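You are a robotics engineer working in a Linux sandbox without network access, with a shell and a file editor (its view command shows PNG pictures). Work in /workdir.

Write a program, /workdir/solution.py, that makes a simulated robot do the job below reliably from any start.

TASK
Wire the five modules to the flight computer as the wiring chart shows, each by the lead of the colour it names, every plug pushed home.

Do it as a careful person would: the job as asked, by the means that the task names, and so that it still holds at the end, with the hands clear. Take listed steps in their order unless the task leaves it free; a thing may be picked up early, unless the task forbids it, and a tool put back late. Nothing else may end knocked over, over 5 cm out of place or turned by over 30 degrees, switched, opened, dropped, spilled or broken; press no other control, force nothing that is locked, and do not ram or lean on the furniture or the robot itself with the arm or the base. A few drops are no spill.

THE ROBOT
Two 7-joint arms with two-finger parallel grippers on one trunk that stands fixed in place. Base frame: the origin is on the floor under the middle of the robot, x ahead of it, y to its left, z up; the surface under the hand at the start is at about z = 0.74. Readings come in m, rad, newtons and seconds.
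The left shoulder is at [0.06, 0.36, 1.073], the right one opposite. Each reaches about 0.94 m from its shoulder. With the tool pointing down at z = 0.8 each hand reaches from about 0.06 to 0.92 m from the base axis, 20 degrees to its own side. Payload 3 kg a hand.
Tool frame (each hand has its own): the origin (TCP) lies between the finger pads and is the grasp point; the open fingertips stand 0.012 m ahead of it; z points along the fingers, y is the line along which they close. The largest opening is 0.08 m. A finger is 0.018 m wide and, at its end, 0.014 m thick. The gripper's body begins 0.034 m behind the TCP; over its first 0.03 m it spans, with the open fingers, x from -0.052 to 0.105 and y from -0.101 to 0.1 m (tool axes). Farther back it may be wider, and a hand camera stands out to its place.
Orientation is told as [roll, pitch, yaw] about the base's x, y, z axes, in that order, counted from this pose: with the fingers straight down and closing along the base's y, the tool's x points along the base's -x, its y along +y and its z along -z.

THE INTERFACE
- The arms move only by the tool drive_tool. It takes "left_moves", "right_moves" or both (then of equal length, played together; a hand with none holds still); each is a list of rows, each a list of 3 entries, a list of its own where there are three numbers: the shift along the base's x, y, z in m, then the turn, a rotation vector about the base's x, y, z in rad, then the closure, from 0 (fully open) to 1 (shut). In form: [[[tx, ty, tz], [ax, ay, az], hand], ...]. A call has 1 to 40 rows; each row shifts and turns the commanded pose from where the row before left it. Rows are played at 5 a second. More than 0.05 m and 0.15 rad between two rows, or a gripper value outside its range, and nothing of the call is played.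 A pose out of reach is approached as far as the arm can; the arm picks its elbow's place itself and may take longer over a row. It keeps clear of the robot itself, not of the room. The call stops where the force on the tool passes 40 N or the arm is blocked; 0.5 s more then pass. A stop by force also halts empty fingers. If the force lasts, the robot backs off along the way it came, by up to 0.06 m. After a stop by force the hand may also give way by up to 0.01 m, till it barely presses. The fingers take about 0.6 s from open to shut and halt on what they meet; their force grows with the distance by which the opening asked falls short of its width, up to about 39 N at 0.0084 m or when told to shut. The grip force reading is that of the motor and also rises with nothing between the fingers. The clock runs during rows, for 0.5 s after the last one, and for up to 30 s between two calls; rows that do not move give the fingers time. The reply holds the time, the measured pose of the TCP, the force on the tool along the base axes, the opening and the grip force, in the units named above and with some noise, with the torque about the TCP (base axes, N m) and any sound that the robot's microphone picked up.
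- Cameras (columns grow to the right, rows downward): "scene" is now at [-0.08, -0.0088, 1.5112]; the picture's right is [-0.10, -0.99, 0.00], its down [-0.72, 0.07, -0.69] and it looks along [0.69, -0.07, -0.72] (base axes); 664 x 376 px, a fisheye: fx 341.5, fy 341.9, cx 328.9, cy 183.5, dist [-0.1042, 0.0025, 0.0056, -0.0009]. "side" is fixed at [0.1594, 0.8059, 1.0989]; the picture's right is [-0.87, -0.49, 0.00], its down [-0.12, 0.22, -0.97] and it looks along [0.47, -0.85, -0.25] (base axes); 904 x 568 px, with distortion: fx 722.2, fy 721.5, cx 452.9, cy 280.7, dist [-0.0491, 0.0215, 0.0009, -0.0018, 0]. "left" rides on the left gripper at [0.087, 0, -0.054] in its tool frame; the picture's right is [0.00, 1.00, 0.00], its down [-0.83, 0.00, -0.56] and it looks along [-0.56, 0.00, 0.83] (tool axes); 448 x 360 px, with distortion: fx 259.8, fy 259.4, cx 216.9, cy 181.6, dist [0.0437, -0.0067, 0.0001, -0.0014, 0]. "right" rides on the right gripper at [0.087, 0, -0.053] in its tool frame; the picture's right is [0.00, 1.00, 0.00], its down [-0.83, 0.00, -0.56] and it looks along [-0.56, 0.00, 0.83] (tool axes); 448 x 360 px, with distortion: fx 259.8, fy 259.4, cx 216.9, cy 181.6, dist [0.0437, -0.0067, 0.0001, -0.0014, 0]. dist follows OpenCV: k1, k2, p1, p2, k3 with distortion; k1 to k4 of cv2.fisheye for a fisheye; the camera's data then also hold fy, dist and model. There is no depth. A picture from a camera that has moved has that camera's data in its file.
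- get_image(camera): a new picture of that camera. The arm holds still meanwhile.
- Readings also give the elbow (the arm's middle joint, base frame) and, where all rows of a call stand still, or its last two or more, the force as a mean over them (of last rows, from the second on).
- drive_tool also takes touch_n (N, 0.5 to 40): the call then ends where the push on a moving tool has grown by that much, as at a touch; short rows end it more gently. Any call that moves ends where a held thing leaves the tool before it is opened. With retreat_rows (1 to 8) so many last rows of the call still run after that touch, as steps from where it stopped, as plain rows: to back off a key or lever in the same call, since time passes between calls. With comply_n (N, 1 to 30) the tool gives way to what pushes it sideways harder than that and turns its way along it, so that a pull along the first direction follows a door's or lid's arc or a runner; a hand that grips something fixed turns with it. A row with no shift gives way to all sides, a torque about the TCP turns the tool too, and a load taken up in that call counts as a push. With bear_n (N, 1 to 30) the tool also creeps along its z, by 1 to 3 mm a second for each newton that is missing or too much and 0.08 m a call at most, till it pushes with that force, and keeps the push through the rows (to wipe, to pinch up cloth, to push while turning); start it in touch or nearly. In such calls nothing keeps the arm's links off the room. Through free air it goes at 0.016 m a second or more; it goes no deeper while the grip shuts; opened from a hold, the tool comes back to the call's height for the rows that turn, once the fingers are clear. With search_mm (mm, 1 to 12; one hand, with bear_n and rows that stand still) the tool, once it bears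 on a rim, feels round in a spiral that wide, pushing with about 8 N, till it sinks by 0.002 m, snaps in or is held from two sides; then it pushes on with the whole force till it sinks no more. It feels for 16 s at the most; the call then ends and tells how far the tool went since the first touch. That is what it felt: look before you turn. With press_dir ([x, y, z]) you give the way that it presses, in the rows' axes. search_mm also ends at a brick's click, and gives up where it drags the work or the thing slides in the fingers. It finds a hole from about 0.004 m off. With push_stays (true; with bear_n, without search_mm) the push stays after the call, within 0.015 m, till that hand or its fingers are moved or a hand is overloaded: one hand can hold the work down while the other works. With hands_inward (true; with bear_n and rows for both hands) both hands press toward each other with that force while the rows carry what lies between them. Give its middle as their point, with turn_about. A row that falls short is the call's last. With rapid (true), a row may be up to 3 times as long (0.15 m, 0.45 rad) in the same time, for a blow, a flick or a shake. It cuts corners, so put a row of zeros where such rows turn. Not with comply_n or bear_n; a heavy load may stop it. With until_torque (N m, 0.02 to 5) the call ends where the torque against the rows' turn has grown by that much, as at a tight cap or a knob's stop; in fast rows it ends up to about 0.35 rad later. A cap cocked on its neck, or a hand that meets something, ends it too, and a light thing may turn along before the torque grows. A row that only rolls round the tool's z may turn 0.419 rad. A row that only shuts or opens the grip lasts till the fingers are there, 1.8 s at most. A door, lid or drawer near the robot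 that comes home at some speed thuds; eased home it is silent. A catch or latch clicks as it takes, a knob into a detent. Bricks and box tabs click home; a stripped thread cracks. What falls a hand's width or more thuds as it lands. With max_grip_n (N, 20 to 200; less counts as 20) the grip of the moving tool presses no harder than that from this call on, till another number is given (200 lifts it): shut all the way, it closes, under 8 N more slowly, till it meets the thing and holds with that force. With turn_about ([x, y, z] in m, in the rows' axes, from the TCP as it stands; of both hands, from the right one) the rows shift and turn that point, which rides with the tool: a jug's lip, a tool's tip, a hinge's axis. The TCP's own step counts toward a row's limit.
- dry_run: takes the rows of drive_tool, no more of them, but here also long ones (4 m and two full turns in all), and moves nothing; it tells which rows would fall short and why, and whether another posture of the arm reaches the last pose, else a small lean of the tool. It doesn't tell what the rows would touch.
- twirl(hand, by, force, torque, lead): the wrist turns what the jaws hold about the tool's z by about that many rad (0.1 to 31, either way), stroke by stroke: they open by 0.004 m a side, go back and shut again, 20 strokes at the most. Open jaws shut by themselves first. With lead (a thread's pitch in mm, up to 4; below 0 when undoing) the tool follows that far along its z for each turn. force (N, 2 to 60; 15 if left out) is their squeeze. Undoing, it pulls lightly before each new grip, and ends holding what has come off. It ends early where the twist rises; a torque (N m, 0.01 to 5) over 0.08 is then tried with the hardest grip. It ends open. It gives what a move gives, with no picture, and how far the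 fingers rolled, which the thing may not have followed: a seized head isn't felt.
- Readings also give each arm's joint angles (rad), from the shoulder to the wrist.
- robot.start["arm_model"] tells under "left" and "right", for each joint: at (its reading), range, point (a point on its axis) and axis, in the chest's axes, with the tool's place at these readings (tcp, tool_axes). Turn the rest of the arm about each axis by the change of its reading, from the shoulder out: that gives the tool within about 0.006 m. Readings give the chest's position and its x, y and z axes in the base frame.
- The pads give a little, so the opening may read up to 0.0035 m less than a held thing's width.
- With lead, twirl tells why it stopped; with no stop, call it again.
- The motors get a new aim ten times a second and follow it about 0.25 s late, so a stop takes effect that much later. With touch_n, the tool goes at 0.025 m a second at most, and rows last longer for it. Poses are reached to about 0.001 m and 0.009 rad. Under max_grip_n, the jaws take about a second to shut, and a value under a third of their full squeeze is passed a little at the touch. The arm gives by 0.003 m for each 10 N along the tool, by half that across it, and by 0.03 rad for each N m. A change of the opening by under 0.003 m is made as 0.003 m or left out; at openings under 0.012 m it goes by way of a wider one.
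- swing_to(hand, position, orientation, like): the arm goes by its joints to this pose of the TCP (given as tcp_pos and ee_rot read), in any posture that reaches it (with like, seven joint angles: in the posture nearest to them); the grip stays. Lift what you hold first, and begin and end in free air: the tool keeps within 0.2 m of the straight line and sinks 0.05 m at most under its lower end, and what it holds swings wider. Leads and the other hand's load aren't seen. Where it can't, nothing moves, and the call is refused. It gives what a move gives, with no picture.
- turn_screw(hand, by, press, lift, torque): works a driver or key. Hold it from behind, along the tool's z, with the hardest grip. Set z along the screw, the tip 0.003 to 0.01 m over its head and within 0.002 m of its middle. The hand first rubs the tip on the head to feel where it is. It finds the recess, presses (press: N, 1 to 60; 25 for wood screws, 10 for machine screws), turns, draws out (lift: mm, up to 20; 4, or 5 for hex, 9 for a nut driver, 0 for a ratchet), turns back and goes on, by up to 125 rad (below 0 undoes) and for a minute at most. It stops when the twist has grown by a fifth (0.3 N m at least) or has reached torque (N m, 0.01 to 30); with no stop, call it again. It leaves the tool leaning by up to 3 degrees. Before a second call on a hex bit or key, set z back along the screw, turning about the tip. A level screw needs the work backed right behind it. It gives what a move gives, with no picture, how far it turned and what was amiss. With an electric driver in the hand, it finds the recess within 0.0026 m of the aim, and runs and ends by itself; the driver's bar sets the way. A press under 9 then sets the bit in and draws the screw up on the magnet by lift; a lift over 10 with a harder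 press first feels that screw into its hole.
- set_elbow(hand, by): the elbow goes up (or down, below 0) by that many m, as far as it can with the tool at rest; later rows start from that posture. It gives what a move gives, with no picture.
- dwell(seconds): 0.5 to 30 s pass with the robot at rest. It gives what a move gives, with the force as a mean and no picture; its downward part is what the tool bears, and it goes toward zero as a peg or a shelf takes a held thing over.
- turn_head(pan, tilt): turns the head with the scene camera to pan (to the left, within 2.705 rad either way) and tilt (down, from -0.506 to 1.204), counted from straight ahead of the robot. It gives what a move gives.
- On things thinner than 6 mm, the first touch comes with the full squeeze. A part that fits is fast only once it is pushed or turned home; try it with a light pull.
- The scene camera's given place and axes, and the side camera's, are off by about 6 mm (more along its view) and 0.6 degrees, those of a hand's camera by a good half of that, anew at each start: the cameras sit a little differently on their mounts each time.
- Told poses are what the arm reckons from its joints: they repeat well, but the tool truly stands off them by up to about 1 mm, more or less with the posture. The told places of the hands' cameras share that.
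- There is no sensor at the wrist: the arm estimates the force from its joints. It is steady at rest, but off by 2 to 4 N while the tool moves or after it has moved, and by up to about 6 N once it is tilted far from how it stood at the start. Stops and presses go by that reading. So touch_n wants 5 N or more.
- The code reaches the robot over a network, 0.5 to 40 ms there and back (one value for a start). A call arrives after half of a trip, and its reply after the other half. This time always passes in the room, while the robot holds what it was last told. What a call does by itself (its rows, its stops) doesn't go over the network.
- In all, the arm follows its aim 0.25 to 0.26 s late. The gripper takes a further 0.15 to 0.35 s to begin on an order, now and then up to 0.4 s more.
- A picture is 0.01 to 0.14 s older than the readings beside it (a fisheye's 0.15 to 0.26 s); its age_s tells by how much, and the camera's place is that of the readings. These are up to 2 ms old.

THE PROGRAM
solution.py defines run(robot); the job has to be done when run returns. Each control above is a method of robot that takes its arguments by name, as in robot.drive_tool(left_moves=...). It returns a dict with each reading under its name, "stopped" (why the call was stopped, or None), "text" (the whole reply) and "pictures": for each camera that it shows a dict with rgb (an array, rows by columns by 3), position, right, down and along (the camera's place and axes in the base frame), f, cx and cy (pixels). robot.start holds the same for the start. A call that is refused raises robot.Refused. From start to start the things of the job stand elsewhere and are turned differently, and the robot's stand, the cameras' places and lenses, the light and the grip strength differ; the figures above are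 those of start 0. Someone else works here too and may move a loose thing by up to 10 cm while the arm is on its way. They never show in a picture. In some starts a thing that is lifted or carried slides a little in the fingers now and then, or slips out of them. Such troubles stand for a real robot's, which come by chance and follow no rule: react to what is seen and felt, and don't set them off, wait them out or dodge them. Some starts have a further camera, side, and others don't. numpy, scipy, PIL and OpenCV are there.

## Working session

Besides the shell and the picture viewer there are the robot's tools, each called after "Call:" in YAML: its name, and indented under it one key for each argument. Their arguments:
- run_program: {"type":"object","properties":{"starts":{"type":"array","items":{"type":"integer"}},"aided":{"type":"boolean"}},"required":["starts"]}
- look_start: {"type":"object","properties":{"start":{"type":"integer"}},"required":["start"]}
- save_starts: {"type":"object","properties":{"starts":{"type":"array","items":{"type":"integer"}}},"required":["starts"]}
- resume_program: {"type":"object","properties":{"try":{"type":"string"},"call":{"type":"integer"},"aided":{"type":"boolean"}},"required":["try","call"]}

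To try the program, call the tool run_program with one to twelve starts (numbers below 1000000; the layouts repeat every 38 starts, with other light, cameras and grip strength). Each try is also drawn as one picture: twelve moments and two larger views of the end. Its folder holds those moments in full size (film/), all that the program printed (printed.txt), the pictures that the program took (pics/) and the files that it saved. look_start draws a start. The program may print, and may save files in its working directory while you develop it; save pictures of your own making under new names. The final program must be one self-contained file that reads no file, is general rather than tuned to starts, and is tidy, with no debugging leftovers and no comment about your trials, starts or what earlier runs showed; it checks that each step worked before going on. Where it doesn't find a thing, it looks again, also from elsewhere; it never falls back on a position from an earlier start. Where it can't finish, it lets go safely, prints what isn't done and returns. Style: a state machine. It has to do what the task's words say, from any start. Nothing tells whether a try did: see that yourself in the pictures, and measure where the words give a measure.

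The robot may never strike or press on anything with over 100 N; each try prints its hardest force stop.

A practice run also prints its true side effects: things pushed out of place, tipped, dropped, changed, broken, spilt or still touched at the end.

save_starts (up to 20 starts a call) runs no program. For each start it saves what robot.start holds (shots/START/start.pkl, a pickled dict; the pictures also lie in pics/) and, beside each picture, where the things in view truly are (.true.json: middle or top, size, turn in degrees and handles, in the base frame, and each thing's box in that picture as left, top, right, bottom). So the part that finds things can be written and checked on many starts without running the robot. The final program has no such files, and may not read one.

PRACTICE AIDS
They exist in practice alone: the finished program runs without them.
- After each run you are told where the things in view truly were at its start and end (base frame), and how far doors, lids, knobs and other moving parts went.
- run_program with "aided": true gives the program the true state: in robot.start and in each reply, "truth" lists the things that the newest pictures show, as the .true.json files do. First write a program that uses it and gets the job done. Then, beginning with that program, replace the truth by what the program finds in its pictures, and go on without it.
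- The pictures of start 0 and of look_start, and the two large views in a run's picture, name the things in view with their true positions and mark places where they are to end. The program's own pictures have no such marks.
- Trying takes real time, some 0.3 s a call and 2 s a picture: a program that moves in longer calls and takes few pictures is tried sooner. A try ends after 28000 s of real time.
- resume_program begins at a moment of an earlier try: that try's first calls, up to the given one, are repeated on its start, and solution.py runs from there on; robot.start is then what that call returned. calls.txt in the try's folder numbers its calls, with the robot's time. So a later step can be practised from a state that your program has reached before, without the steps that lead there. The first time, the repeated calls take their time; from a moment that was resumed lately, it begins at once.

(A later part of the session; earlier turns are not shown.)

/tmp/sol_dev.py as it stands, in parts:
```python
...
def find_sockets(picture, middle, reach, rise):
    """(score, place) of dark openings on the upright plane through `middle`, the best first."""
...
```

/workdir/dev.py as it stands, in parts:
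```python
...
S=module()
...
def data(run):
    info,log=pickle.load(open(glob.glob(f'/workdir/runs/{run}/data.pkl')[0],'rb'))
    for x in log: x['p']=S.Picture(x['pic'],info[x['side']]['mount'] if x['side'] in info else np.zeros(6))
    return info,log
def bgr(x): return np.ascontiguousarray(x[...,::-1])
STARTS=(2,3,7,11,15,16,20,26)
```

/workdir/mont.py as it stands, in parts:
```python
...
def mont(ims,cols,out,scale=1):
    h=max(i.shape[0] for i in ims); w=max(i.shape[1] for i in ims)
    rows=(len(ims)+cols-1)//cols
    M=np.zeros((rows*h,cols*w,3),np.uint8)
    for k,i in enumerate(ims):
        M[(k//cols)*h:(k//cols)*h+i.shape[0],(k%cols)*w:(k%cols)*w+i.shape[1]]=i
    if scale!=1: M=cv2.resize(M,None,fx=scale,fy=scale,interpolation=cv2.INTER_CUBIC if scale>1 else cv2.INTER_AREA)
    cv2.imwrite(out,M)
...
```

View /workdir/v/a.png

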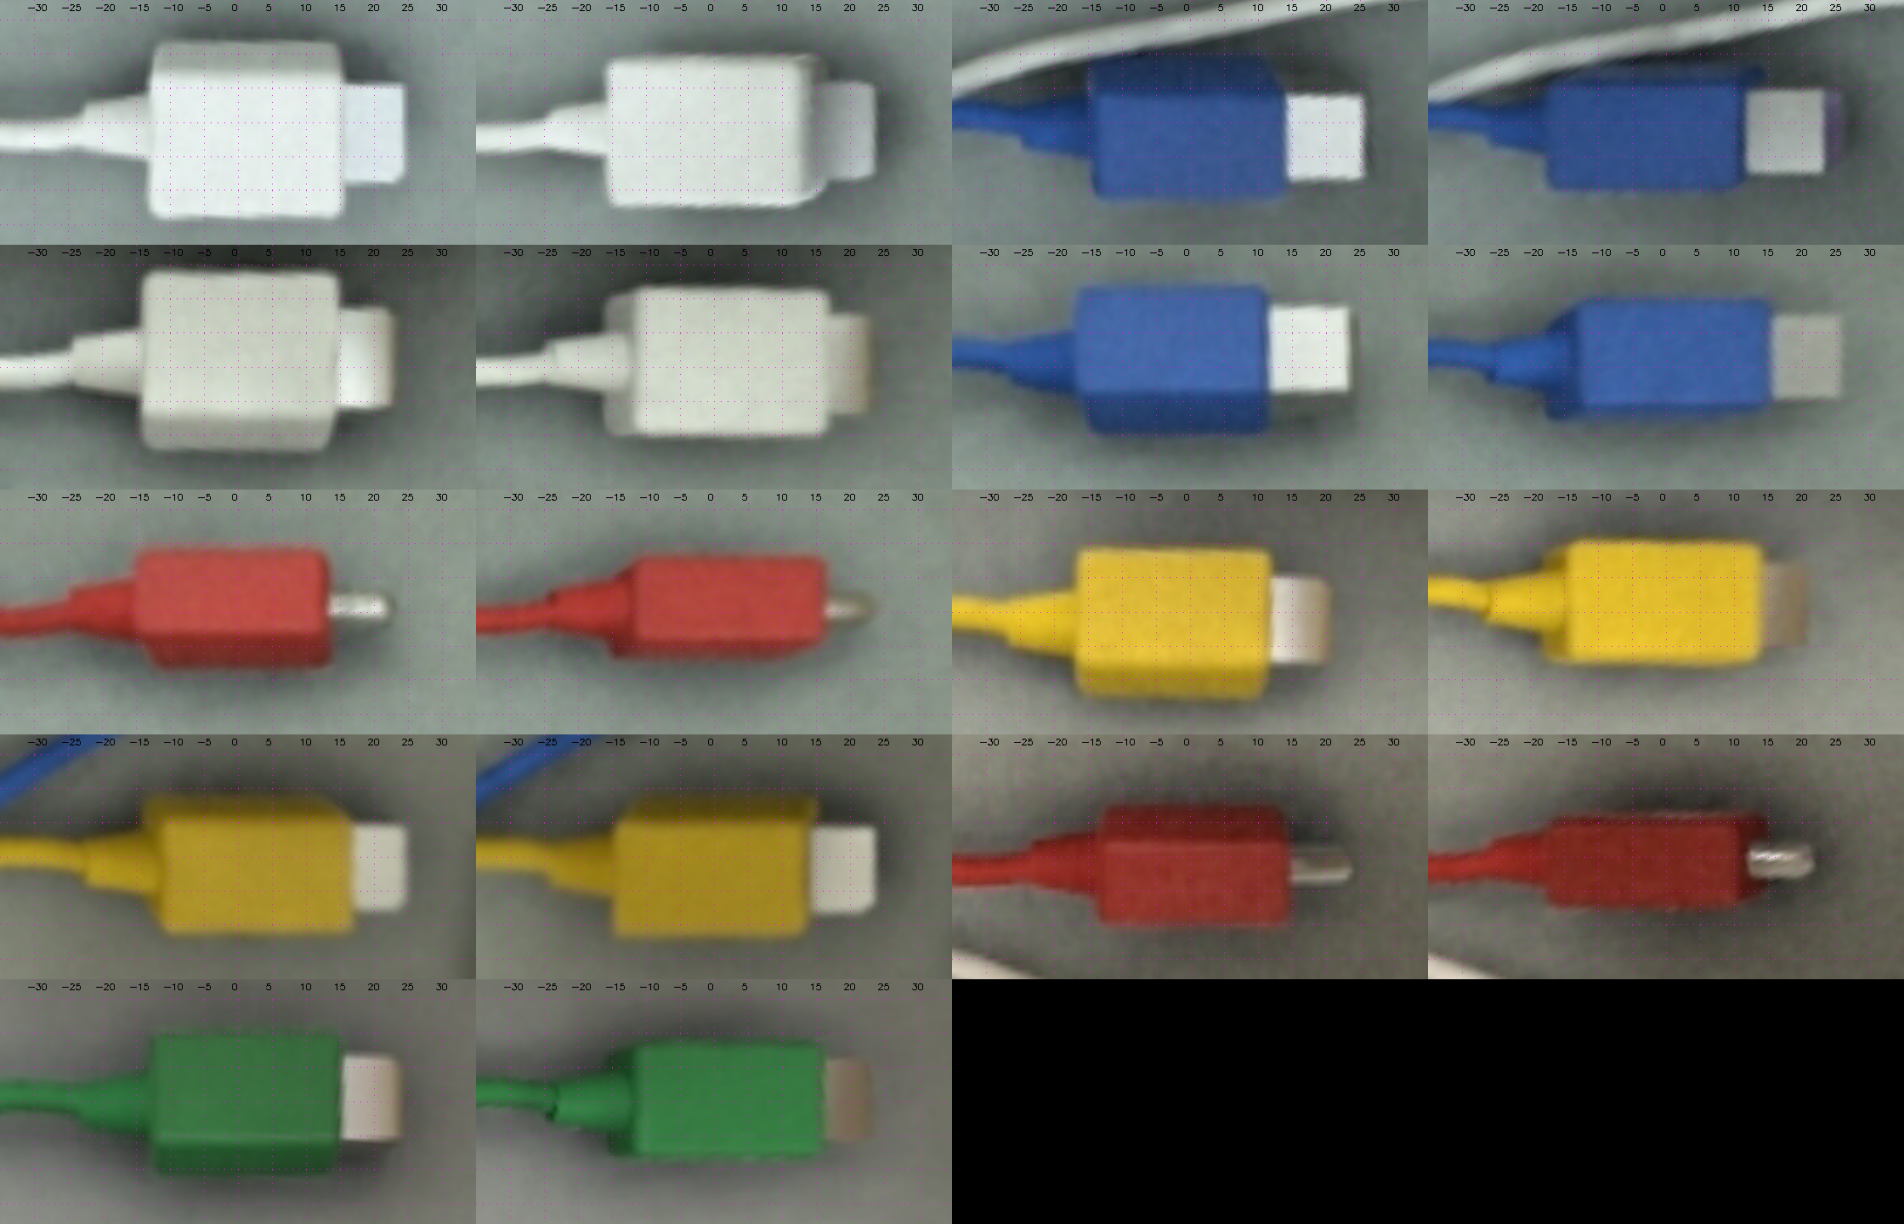

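```bash
cd /workdir && ls && cat src/a_base.py
```

```text
ba.pkl
ba.py
c.py
c2.py
cal1.py
cal2.py
collect_tail.py
dev.py
geo.py
lib0.py
lib1.py
mont.py
pad.npy
pics
runs
shots
solution.py
src
start0
t1.py
t2.py
t3.py
t4.py
t5.py
v
"""Wires five modules to the flight computer as the wiring chart shows.

The robot finds the sockets, reads the chart and the labels, and then works through a state
machine: look, choose a plug, free it if need be, pick it up, push it home, check.
All lengths are in metres, in the base frame; orientations are (roll, pitch, yaw).
"""
import itertools
from dataclasses import dataclass, field

import cv2
import numpy as np
from scipy.optimize import least_squares, linear_sum_assignment
from scipy.spatial.transform import Rotation

# ---------------------------------------------------------------- the work and the hand

TABLE = 0.74
SOCKET_HEIGHT = TABLE + 0.0335
UNIT_TOP = TABLE + 0.052
PORT_PITCH = 0.044
PORT_COUNT = 5
SOCKET_SHAPES = ((0.013, 0.0055), (0.015, 0.0058), (0.0125, 0.009), (0.006, 0.006))

TOOL_AT_REST = np.diag([-1.0, 1.0, -1.0])
FULL_OPENING = 0.08
FINGER_REACH = 0.0123


class Trouble(Exception):
    """A step did not work."""


def vec(*numbers):
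    return np.array(numbers, float)


def wrap(angle):
    return (angle + np.pi) % (2 * np.pi) - np.pi


def turn(angles):
    """Rotation matrix of (roll, pitch, yaw)."""
    return Rotation.from_euler("xyz", angles).as_matrix()


def grid(corner, across, down, columns, rows):
    """Points of a plane, as an array of rows by columns by 3."""
    return (np.asarray(corner) + np.arange(columns)[None, :, None] * np.asarray(across)
            + np.arange(rows)[:, None, None] * np.asarray(down))


# ---------------------------------------------------------------- cameras and arms

class Picture:
    """A hand camera's picture; `mount` corrects its told place (shift and turn, camera axes)."""

    def __init__(self, data, mount):
        self.rgb = data["rgb"]
        self.told_place = np.array(data["position"], float)
        left, _, right = np.linalg.svd([data["right"], data["down"], data["along"]])
        self.told_axes = left @ right
        self.focus = vec(data["f"], data["fy"])
        self.middle = vec(data["cx"], data["cy"])
        self.distortion = np.array(data["dist"], float)
        self.correct(mount)

    def correct(self, mount):
        self.place = self.told_place + mount[:3] @ self.told_axes
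        self.axes = Rotation.from_rotvec(mount[3:]).as_matrix().T @ self.told_axes

    def project(self, points):
        local = (points - self.place) @ self.axes.T
        depth = np.maximum(local[..., 2], 1e-3)
        x, y = local[..., 0] / depth, local[..., 1] / depth
        k1, k2, p1, p2, k3 = self.distortion
        r2 = np.minimum(x * x + y * y, 3.0)
        gain = 1 + r2 * (k1 + r2 * (k2 + r2 * k3))
        u = x * gain + 2 * p1 * x * y + p2 * (r2 + 2 * x * x)
        v = y * gain + p1 * (r2 + 2 * y * y) + 2 * p2 * x * y
        return np.stack([u, v], -1) * self.focus + self.middle

    def sample(self, points, layer=None):
        """The picture, or a layer made from it, as it falls on a grid of points."""
        pixels = self.project(points).astype(np.float32)
        layer = self.rgb if layer is None else layer
        return cv2.remap(layer, pixels[..., 0], pixels[..., 1], cv2.INTER_LINEAR)

    def log_grey(self, points):
        pixels = self.project(points).astype(np.float32)
        grey = self.rgb.astype(np.float32).mean(2)
        grey = cv2.remap(grey, pixels[..., 0], pixels[..., 1], cv2.INTER_CUBIC,
                         borderMode=cv2.BORDER_REPLICATE)
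        return np.log(np.maximum(grey, 0) + 12)

    def shows(self, points, margin=8):
        """Whether points lie in the picture, clear of its rim and of the open fingers."""
        pixels = self.project(points)
        u, v = pixels[..., 0], pixels[..., 1]
        height, width = self.rgb.shape[:2]
        lowest = np.where(abs(u - self.middle[0]) < 0.2 * width - margin, height, 0.7 * height)
        return (u > margin) & (u < width - margin) & (v > margin) & (v < lowest - margin)


class Hand:
    """One arm. Moves start from the measured pose, so errors do not add up."""

    def __init__(self, robot, side):
        self.robot, self.side = robot, side
        self.sign = 1 if side == "left" else -1
        self.mount = np.zeros(6)
        self.closure = 0.0
        self.heard = []
        self.read(robot.start)

    def read(self, reply):
        self.position = np.array(reply[self.side + "_tcp_pos"], float)
        self.angles = np.array(reply[self.side + "_ee_rot"], float)
        self.force = np.array(reply[self.side + "_contact_force"], float)
        self.opening = reply[self.side + "_opening"]
        self.heard += [line for line in reply["text"].splitlines() if line.startswith("heard")]

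    def rows(self, poses, step):
        """Rows that lead through poses (position, angles); None keeps the one before."""
        rows, position, angles = [], self.position, self.angles
        for goal, goal_angles in poses:
            goal = position if goal is None else np.asarray(goal, float)
            goal_angles = angles if goal_angles is None else np.asarray(goal_angles, float)
            count = int(max(1, np.ceil(np.linalg.norm(goal - position) / step),
                            np.ceil(np.linalg.norm(goal_angles - angles) / 0.13)))
            turns = Rotation.from_euler("xyz", np.linspace(angles, goal_angles, count + 1))
            for spin in (turns[1:] * turns[:-1].inv()).as_rotvec():
                rows.append([((goal - position) / count).tolist(), spin.tolist(), self.closure])
            position, angles = goal, goal_angles
        return rows

    def play(self, rows, **options):
        """Plays rows; tells whether they ran to their end."""
        for first in range(0, len(rows), 40):
            moves = {self.side + "_moves": rows[first:first + 40]}
            reply = self.robot.drive_tool(**moves, **options)
            self.read(reply)
            if reply["stopped"]:
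                return False
        return True

    def follow(self, poses, opening=None, step=0.045, **options):
        if opening is not None:
            self.closure = 1 - opening / FULL_OPENING
        return self.play(self.rows(poses, step), **options)

    def move(self, position=None, angles=None, **options):
        return self.follow([(position, angles)], **options)

    def shift(self, x, y, z, **options):
        return self.move(self.position + vec(x, y, z), **options)

    def look(self):
        data = self.robot.get_image(camera=self.side)["pictures"][self.side]
        return Picture(data, self.mount)
```

```bash
cd /workdir && cat src/b_survey.py && cat dev.py && cat collect_tail.py && cat mont.py
```

```text
# ---------------------------------------------------------------- finding the sockets

def port_places(middle, yaw):
    """The computer's ports, from left to right."""
    offsets = (PORT_COUNT // 2 - np.arange(PORT_COUNT)) * PORT_PITCH
    return middle + offsets[:, None] * vec(-np.sin(yaw), np.cos(yaw), 0)


def find_port_row(picture):
    """Rough place of the computer's middle port: five dark spots in a row, at the ports' pitch."""
    step, columns, rows = 0.001, 800, 41
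    pitch = round(PORT_PITCH / step)
    best = (0.0, None)
    for x in np.arange(picture.place[0] + 0.15, picture.place[0] + 0.52, 0.004):
        points = grid((x, picture.place[1] + 0.4, SOCKET_HEIGHT + 0.02),
                      (0, -step, 0), (0, 0, -step), columns, rows)
        grey = cv2.blur(picture.log_grey(points), (5, 3))
        around = np.min([np.roll(grey, shift, (0, 1))
                         for shift in ((0, 13), (0, -13), (0, 22), (0, -22), (9, 0), (-9, 0))], 0)
        dark = np.maximum(around - grey, 0) * picture.shows(points)
        dark = cv2.dilate(dark.astype(np.float32), np.ones((3, 3)))[10:-10]
        spots = np.array([np.roll(dark, pitch * k, 1) for k in range(-2, 3)])
        score = np.prod(spots, 0) ** 0.2
        row, column = np.unravel_index(score.argmax(), score.shape)
        if score[row, column] > best[0]:
            best = (score[row, column], points[row + 10, column])
    if best[0] < 0.1:
        raise Trouble("the computer's ports are not in view")
    spots = [find_sockets(picture, place, 0.008, 0.006) for place in port_places(best[1], 0.0)]
    if not all(spots):
        raise Trouble("the computer's ports are not clear to see")
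    spots = np.array([found[0][1] for found in spots])
    seen_pitch = -np.polyfit(np.arange(PORT_COUNT), spots[:, 1], 1)[0]
    return picture.place + (spots.mean(0) - picture.place) * PORT_PITCH / seen_pitch


def find_sockets(picture, middle, reach, rise):
    """(score, place) of dark openings on the upright plane through `middle`, the best first."""
    step, rim = 0.0003, 32
    columns, rows = 2 * (round(reach / step) + rim) + 1, 2 * (round(rise / step) + rim) + 1
    across, down = vec(0, -step, 0), vec(0, 0, -step)
    points = grid(middle - across * (columns // 2) - down * (rows // 2), across, down, columns, rows)
    slope_down, slope_across = np.gradient(cv2.GaussianBlur(picture.log_grey(points), (0, 0), 1.2))
    scores = []
    for width, height in SOCKET_SHAPES:
        a, b = round(width / 2 / step), round(height / 2 / step)
        upright = cv2.blur(slope_across, (1, int(1.4 * b) | 1))
        level = cv2.blur(slope_down, (int(1.4 * a) | 1, 1))
        sides = [np.roll(upright, -a, 1), -np.roll(upright, a, 1),
                 np.roll(level, -b, 0), -np.roll(level, b, 0)]
        scores.append(np.prod(np.maximum(sides, 0), 0) ** 0.25)
    score = np.max(scores, 0)
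    inner = np.zeros_like(score)
    inner[rim:-rim, rim:-rim] = score[rim:-rim, rim:-rim]
    peaks = (score == cv2.dilate(inner, np.ones((61, 61)))) & (inner > 0.012)
    found = []
    for row, column in zip(*np.nonzero(peaks)):
        near = score[row - 5:row + 6, column - 5:column + 6]
        weight = np.maximum(near - 0.7 * score[row, column], 0)
        place = np.tensordot(weight, points[row - 5:row + 6, column - 5:column + 6], 2) / weight.sum()
        if picture.shows(place, 14):
            found.append((score[row, column], place))
    return sorted(found, key=lambda item: -item[0])


def calibrate(hand, pictures, middle):
    """Fits the camera's mount and the row of ports to views from many sides; gives (middle, yaw)."""
    state = np.r_[hand.mount, middle, 0.0]
    for window in (0.012, 0.004):
        sightings = []
        for picture in pictures:
            picture.correct(state[:6])
            for index, place in enumerate(port_places(state[6:9], state[9])):
                found = find_sockets(picture, place, window, window)
                if found and found[0][0] > 0.025:
                    sightings.append((picture, index, picture.project(found[0][1])))
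        if len(sightings) < 2 * len(pictures):
            raise Trouble("too few ports seen to calibrate the camera")

        def misfit(state):
            ports = port_places(state[6:9], state[9])
            for picture in pictures:
                picture.correct(state[:6])
            errors = [picture.project(ports[index]) - pixel for picture, index, pixel in sightings]
            return np.r_[np.ravel(errors) / 0.3, state[:6] / 0.008, (state[8] - SOCKET_HEIGHT) / 0.001]

        fit = least_squares(misfit, state, x_scale=0.001, loss="soft_l1")
        state = fit.x
    if np.median(abs(misfit(state))) > 2:
        raise Trouble("the views of the ports disagree")
    hand.mount = state[:6]
    hand.quality = (len(sightings), np.median(abs(fit.fun)) * 0.3)
    return state[6:9], state[9]
import json,glob,cv2,numpy as np,sys,types,pickle,time
from mont import mont
def module(parts='abcde'):
    src=''.join(open(f).read() for f in sorted(glob.glob('/workdir/src/*.py')) if f.split('/')[-1][0] in parts)
    m=types.ModuleType('sol'); sys.modules['sol']=m; open('/tmp/sol_dev.py','w').write(src); exec(compile(src,'/tmp/sol_dev.py','exec'),m.__dict__); return m
S=module()
def load(f,q=None):
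    f=f.replace('.png',''); d=json.load(open(f+'.json')); d['rgb']=cv2.imread(f+'.png')[...,::-1].copy()
    return S.Picture(d,np.zeros(6) if q is None else np.array(q))
def data(run):
    info,log=pickle.load(open(glob.glob(f'/workdir/runs/{run}/data.pkl')[0],'rb'))
    for x in log: x['p']=S.Picture(x['pic'],info[x['side']]['mount'] if x['side'] in info else np.zeros(6))
    return info,log
def bgr(x): return np.ascontiguousarray(x[...,::-1])
STARTS=(2,3,7,11,15,16,20,26)


import pickle
class Spy:
    def __init__(s,robot): s.r=robot; s.start=robot.start; s.Refused=robot.Refused; s.log=[]; s.tag=''; s.truth=None
    def __getattr__(s,n): return getattr(s.r,n)
    def get_image(s,camera):
        o=s.r.get_image(camera=camera); s.truth=o.get('truth'); s.log.append(dict(tag=s.tag,side=camera,pic=o['pictures'][camera],truth=s.truth)); return o
def run(robot):
    robot=Spy(robot); info={}
    L,R=Hand(robot,'left'),Hand(robot,'right')
    park=lambda h: h.move((0.38,h.sign*0.45,1.0),(0,0,0))
    def view(h,tag,p,a):
        robot.tag=tag
        if not h.move(p,a) or np.linalg.norm(h.position-p)>.004: print('short',tag,np.round(p,3),h.position)
        return h.look()
    try:
        park(R)
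        m=find_port_row(view(L,'coarse',(.5,0,.9),(0,-.45,0))); print('coarse',m.round(4))
        for h in(L,R):
            pics=[view(h,'cal',m+vec(dx,dy*h.sign,dz),a) for dx,dy,dz,a in((-.09,0,.09,(0,-.35,.6)),(-.09,0,.09,(.4,-.35,0)),(-.09,0,.09,(0,-.35,-.6)),(-.09,0,.09,(-.4,-.35,0)),(-.075,-.04,.056,(0,-.35,0)),(-.075,.04,.056,(0,-.35,0)),(-.05,0,.126,(0,-.1,0)))]
            m,yaw=calibrate(h,pics,m); print(h.side,m.round(4),round(yaw,4),(h.mount*1e3).round(1),h.quality); info[h.side]=dict(middle=m,yaw=yaw,mount=h.mount)
            view(h,'chart',m+vec(-.1,-.03,.255),(0,-.68,0))
            for dy in(.22,.35,.48): view(h,'scan',m+vec(-.085,dy*h.sign,.07),(0,-.35,0))
            for dy in((.3,.19) if h is L else(-.39,-.29,-.19)): view(h,'label',m+vec(-.05,dy,.126),(0,-.1,0))
            for dy in((-.03,.3) if h is L else(-.03,-.36)): view(h,'over',m+vec(-.15,dy,.23),(0,.25,0))
            P=sorted([t for t in robot.truth if t['name'].endswith('plug') and (t['centre'][1]-m[1])*h.sign>0],key=lambda t:(t['name'][0]!='w',t['name'][0]!='b',-t['centre'][0]))
            for t in P[:3]:
                c=t['centre']
                for yaw in(-1.3,0,1.3): view(h,'close '+t['name'],(c[0],c[1],.865),(0,0,yaw))
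            park(h)
    finally:
        pickle.dump((info,robot.log),open('data.pkl','wb'))
import sys,cv2,numpy as np
def mont(ims,cols,out,scale=1):
    h=max(i.shape[0] for i in ims); w=max(i.shape[1] for i in ims)
    rows=(len(ims)+cols-1)//cols
    M=np.zeros((rows*h,cols*w,3),np.uint8)
    for k,i in enumerate(ims):
        M[(k//cols)*h:(k//cols)*h+i.shape[0],(k%cols)*w:(k%cols)*w+i.shape[1]]=i
    if scale!=1: M=cv2.resize(M,None,fx=scale,fy=scale,interpolation=cv2.INTER_CUBIC if scale>1 else cv2.INTER_AREA)
    cv2.imwrite(out,M)
if __name__=='__main__':
    out=sys.argv[1]; cols=int(sys.argv[2]); sc=float(sys.argv[3])
    ims=[]
    for f in sys.argv[4:]:
        i=cv2.imread(f); cv2.putText(i,f[-28:],(3,12),0,0.4,(255,0,255),1); ims.append(i)
    mont(ims,cols,out,sc)
```

```bash
cd /workdir && cat lib1.py && python3 -c "
from dev import *
info,log=data('018_start2')
print(info)
for i,x in enumerate(log): print(i,x['side'],x['tag'],x['p'].place.round(3))
import pprint
pprint.pprint(log[14]['truth'][:40])
" | cut -c1-220 | head -230
```

```text
import numpy as np, json
from scipy.spatial.transform import Rotation as Rot
R0=np.diag([-1.,1,-1])
def rot_of(rpy): return Rot.from_euler('xyz',rpy).as_matrix()@R0
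def wrap(a): return (a+np.pi)%(2*np.pi)-np.pi
class Hand:
    def __init__(s,robot,side):
        s.r=robot; s.h=side; s.read(robot.start); s.g=min(1,max(0,1-s.op/.08))
    def read(s,o):
        s.o=o; s.pos=np.array(o[s.h+'_tcp_pos']); s.R=rot_of(o[s.h+'_ee_rot']); s.op=o[s.h+'_opening']; s.F=np.array(o[s.h+'_contact_force'])
    def go(s,p=None,R=None,op=None,step=.04,n=None,**kw):
        d=np.zeros(3) if p is None else np.array(p,float)-s.pos
        if R is not None and np.size(R)==3: R=rot_of(R)
        w=np.zeros(3) if R is None else Rot.from_matrix(R@s.R.T).as_rotvec()
        if op is not None: s.g=1-op/.08
        n=n or int(max(1,np.ceil(np.linalg.norm(d)/step),np.ceil(np.linalg.norm(w)/0.14)))
        o=s.r.drive_tool(**{s.h+'_moves':[[(d/n).tolist(),(w/n).tolist(),s.g]]*n},**kw)
        s.read(o); return o
    def by(s,d,**kw): return s.go(s.pos+d,**kw)
    def st(s): return f"{np.round(s.pos*1e3,1)} F{s.F} op{s.op} {(s.o['stopped'] or '')[:18]} {sound(s.o)}"
def plugs(o,c):
    return sorted([t for t in o['truth'] if t['name']==c+' plug'],key=lambda t:-t['centre'][1])
def pp(o,c): return [(t['centre'],t['yaw'],t['tilt'],t['foot_top_z']) for t in plugs(o,c)]
def sound(o):
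    return [l for l in o['text'].split('\n') if l.startswith('heard') or 'since' in l]
def heading(o,col,t):
    c=np.array(t['centre']); ld=[x for x in o['truth'] if x['name']==col+' lead'][0]
    e=min(np.array(ld['corners']),key=lambda e:np.linalg.norm(e-c)); d=c-e; return np.arctan2(d[1],d[0])
def near(o,col,c):
    return min(plugs(o,col),key=lambda t:np.linalg.norm(np.array(t['centre'])-c))
def sh(t): return [round(v*1000) for v in t['centre']],t['yaw'],t['tilt'],t['foot_top_z']
def see(robot,L,c):
    L.go([c[0]-.02,c[1],.85],[0,0,0],.08); return robot.get_image(camera=L.h)
{'left': {'middle': array([0.68440196, 0.08563112, 0.77369887]), 'yaw': np.float64(0.0026425336788334828), 'mount': array([-0.00073164, -0.00028872,  0.00474833,  0.00062393,  0.00239762,
        0.00339945])}, 'right': {'middle': array([0.68416097, 0.08493952, 0.7738765 ]), 'yaw': np.float64(0.0006434618348554931), 'mount': array([-0.00154822, -0.00034809,  0.00136262,  0.00194882,  0.00309776,
       -0.00151867])}}
0 left coarse [ 0.403 -0.     0.908]
1 left cal [0.51  0.032 0.885]
2 left cal [0.494 0.065 0.879]
3 left cal [0.51  0.14  0.883]
4 left cal [0.495 0.105 0.88 ]
5 left cal [0.508 0.044 0.849]
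6 left cal [0.509 0.125 0.851]
7 left cal [0.541 0.086 0.942]
8 left chart [0.488 0.055 1.013]
9 left scan [0.503 0.305 0.862]
10 left scan [0.503 0.434 0.86 ]
11 left scan [0.504 0.566 0.862]
12 left label [0.545 0.384 0.939]
13 left label [0.546 0.276 0.941]
14 left over [0.464 0.055 1.072]
15 left over [0.464 0.385 1.072]
16 left close white plug [0.62  0.465 0.914]
17 left close white plug [0.559 0.383 0.914]
18 left close white plug [0.622 0.304 0.913]
19 left close blue plug [0.58  0.234 0.914]
20 left close blue plug [0.519 0.154 0.915]
21 left close blue plug [0.583 0.072 0.914]
22 left close red plug [0.627 0.338 0.914]
23 left close red plug [0.566 0.254 0.914]
24 left close red plug [0.629 0.173 0.915]
25 right cal [0.514 0.027 0.883]
26 right cal [0.497 0.064 0.878]
27 right cal [0.511 0.141 0.884]
28 right cal [0.496 0.104 0.88 ]
29 right cal [0.51  0.124 0.848]
30 right cal [0.51  0.043 0.85 ]
31 right cal [0.544 0.085 0.943]
32 right chart [0.484 0.053 1.015]
33 right scan [ 0.5   -0.137  0.863]
34 right scan [ 0.5   -0.267  0.863]
35 right scan [ 0.499 -0.397  0.863]
36 right label [ 0.543 -0.307  0.943]
37 right label [ 0.543 -0.207  0.942]
38 right label [ 0.544 -0.107  0.944]
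39 right over [0.463 0.053 1.076]
40 right over [ 0.463 -0.277  1.076]
41 right close white plug [ 0.608 -0.009  0.916]
42 right close white plug [ 0.546 -0.094  0.918]
43 right close white plug [ 0.61  -0.177  0.917]
44 right close blue plug [ 0.526 -0.241  0.917]
45 right close blue plug [ 0.464 -0.324  0.917]
46 right close blue plug [ 0.528 -0.407  0.918]
47 right close yellow plug [ 0.62  -0.073  0.917]
48 right close yellow plug [ 0.558 -0.159  0.918]
49 right close yellow plug [ 0.622 -0.241  0.916]
[{'centre': [0.62, 0.145, 0.743],
  'corners': [[0.627, -0.071, 0.746],
              [0.627, -0.071, 0.746],
              [0.64, 0.363, 0.746],
              [0.64, 0.363, 0.746]],
  'name': 'white lead',
  'top_z': 0.746},
 {'centre': [0.643, 0.384, 0.746],
  'foot_top_z': [0.74, 0.753],
  'name': 'white plug',
  'size': [0.021, 0.013, 0.047],
  'tilt': 90,
  'yaw': -6.0},
 {'centre': [0.632, -0.092, 0.746],
  'foot_top_z': [0.74, 0.753],
  'name': 'white plug',
  'size': [0.021, 0.013, 0.047],
  'tilt': 90,
  'yaw': -167.0},
 {'centre': [0.453, 0.124, 0.743],
  'corners': [[0.455, 0.342, 0.746],
              [0.45, -0.096, 0.746],
              [0.45, -0.096, 0.746],
              [0.455, 0.342, 0.746]],
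  'name': 'green lead',
  'top_z': 0.746},
 {'centre': [0.455, 0.364, 0.746],
  'foot_top_z': [0.74, 0.752],
  'name': 'green plug',
  'size': [0.017, 0.012, 0.047],
  'tilt': 90,
  'yaw': -1.0},
 {'centre': [0.45, -0.117, 0.746],
  'foot_top_z': [0.74, 0.752],
  'name': 'green plug',
  'size': [0.017, 0.012, 0.047],
  'tilt': 90,
  'yaw': 179.0},
 {'centre': [0.599, 0.07, 0.745],
  'corners': [[0.536, 0.274, 0.746],
              [0.647, -0.136, 0.746],
              [0.647, -0.136, 0.746],
              [0.536, 0.274, 0.746]],
  'name': 'yellow lead',
  'top_z': 0.749},
 {'centre': [0.536, 0.296, 0.746],
  'foot_top_z': [0.74, 0.752],
  'name': 'yellow plug',
  'size': [0.017, 0.012, 0.047],
  'tilt': 90,
  'yaw': 2.0},
 {'centre': [0.644, -0.157, 0.746],
  'foot_top_z': [0.74, 0.752],
  'name': 'yellow plug',
  'size': [0.017, 0.012, 0.047],
  'tilt': 90,
  'yaw': 173.0},
 {'centre': [0.569, -0.083, 0.743],
  'corners': [[0.552, -0.3, 0.747],
              [0.552, -0.3, 0.747],
              [0.604, 0.131, 0.748],
              [0.604, 0.131, 0.748]],
  'name': 'blue lead',
  'top_z': 0.748},
 {'centre': [0.604, 0.154, 0.747],
  'foot_top_z': [0.74, 0.755],
  'name': 'blue plug',
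  'size': [0.016, 0.015, 0.051],
  'tilt': 90,
  'yaw': -1.0},
 {'centre': [0.551, -0.323, 0.747],
  'foot_top_z': [0.74, 0.755],
  'name': 'blue plug',
  'size': [0.016, 0.015, 0.051],
  'tilt': 90,
  'yaw': 180.0},
 {'centre': [0.621, 0.018, 0.744],
  'corners': [[0.576, -0.194, 0.746],
              [0.576, -0.194, 0.746],
              [0.65, 0.233, 0.746],
              [0.65, 0.233, 0.746]],
  'name': 'red lead',
  'top_z': 0.747},
 {'centre': [0.65, 0.255, 0.746],
  'foot_top_z': [0.74, 0.753],
  'name': 'red plug',
  'size': [0.013, 0.013, 0.048],
  'tilt': 90,
  'yaw': -2.0},
 {'centre': [0.571, -0.215, 0.746],
  'foot_top_z': [0.74, 0.753],
  'name': 'red plug',
  'size': [0.013, 0.013, 0.048],
  'tilt': 90,
  'yaw': 167.0},
 {'centre': [0.851, 0.04, 0.885],
  'foot_top_z': [0.74, 1.03],
  'name': 'wiring chart',
  'size': [0.42, 0.136, 0.29],
  'tilt': 0,
  'yaw': -90.0}]
```

View /workdir/start0/pics/000_scene.png

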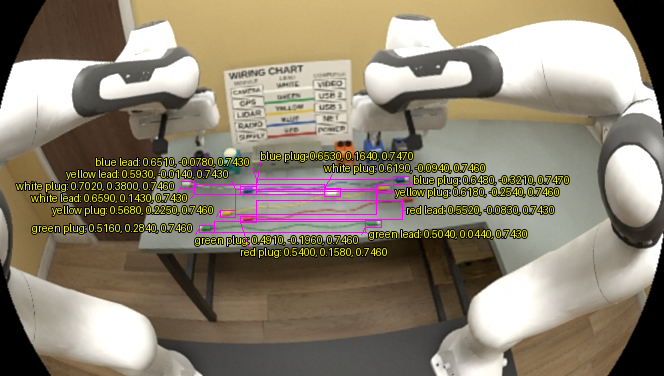

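```bash
cd /workdir && python3 -c "
from dev import *
ims=[]
for s in STARTS[:4]:
    info,log=data(f'018_start{s}')
    ov=[x for x in log if x['tag']=='over']
    for k in (1,0,3): ims.append(bgr(ov[k]['p'].rgb))
mont(ims,3,'v/a.png')
"
```

```text
(no output)
```

View /workdir/v/a.png

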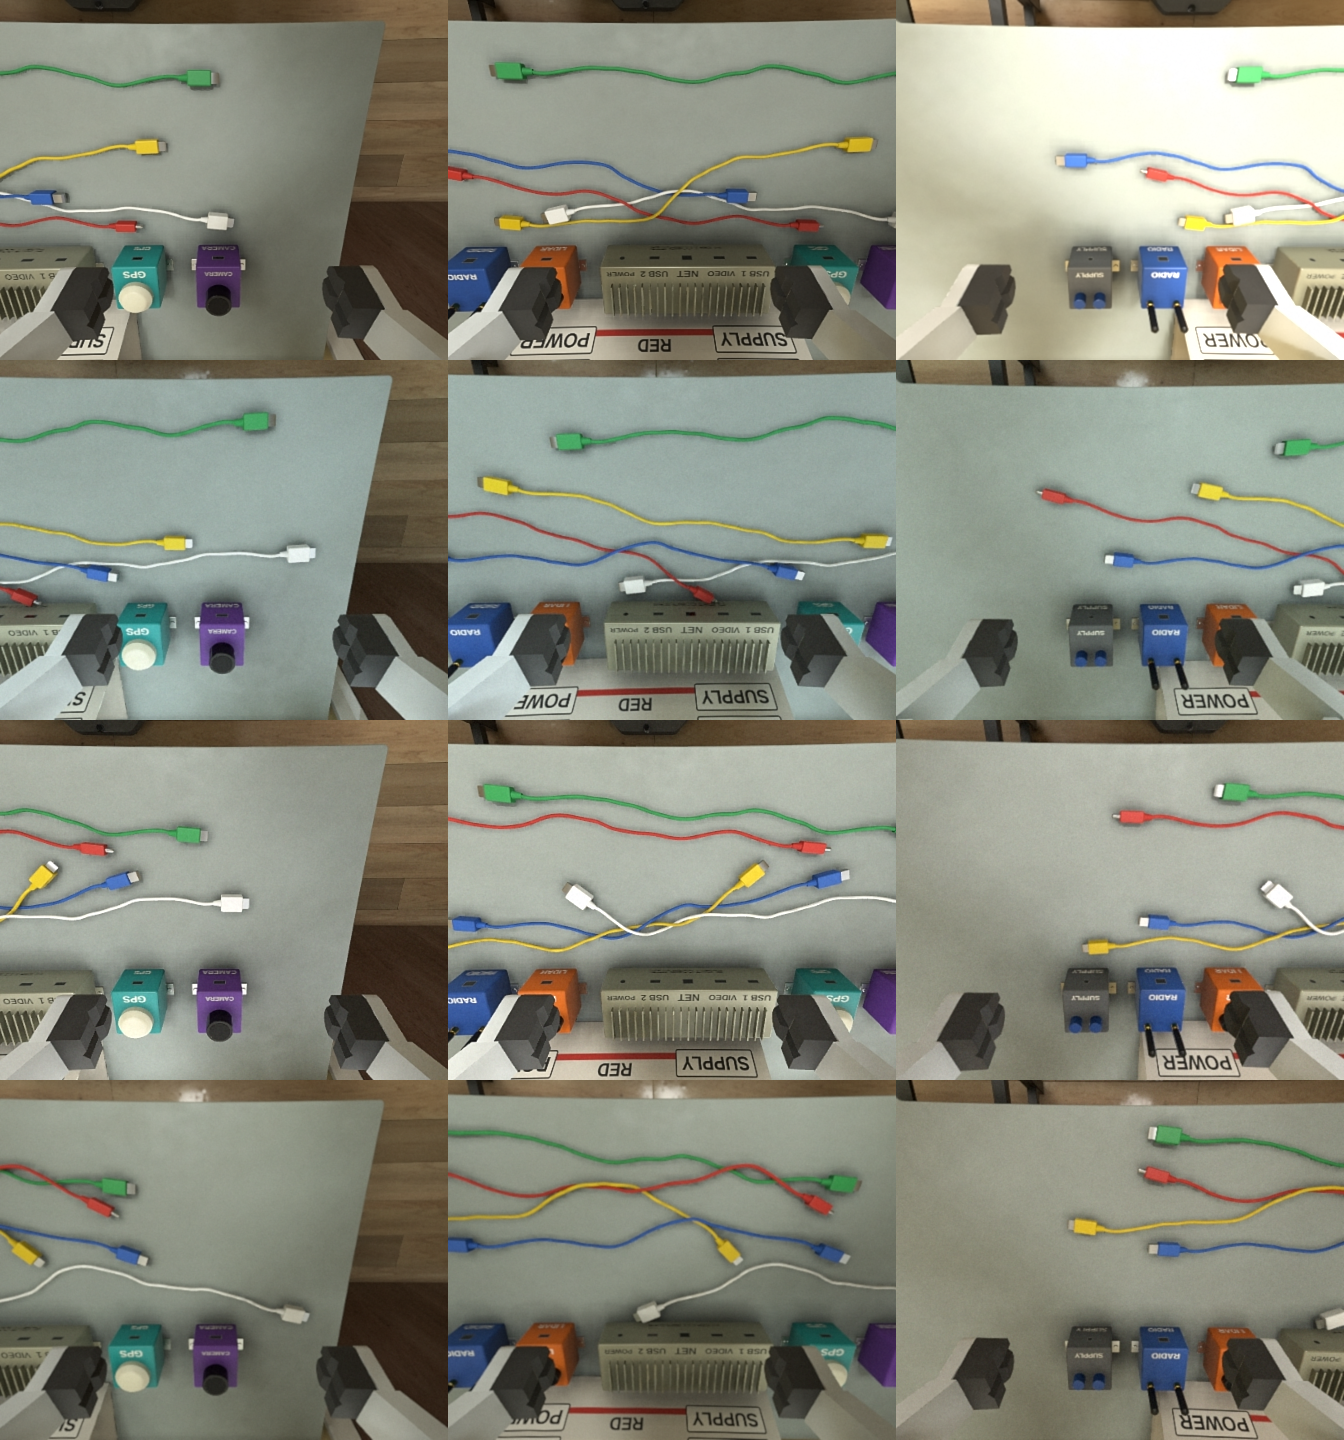

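```bash
cd /workdir && cat > /tmp/t.py <<'E'
from dev import *
ims=[]
for s in STARTS:
    info,log=data(f'018_start{s}')
    for side in('left','right'):
        m=info[side]['middle']; sg=1 if side=='left' else -1
        out=[]
        for x in log:
            if x['tag']=='scan' and x['side']==side:
                c=m.copy(); c[1]=x['p'].place[1]
                f=S.find_sockets(x['p'],c,0.1,0.002)
                out.append([(round(a,3),round((p[1]-m[1])*1e3,1),round((p[2]-m[2])*1e3,1)) for a,p in f])
                if s in(2,7): ims.append(bgr(x['p'].rgb))
        print(s,side,str(out).replace('np.float32','').replace('np.float64','').replace('(','').replace(')',''))
mont(ims,3,'v/a.png')
E
PYTHONPATH=. python3 /tmp/t.py
```

```text
Traceback (most recent call last):
  File "/tmp/t.py", line 1, in <module>
    from dev import *
  File "/workdir/dev.py", line 1, in <module>
    import json,glob,cv2,numpy as np,sys,types,pickle,time
ModuleNotFoundError: No module named 'cv2'
```

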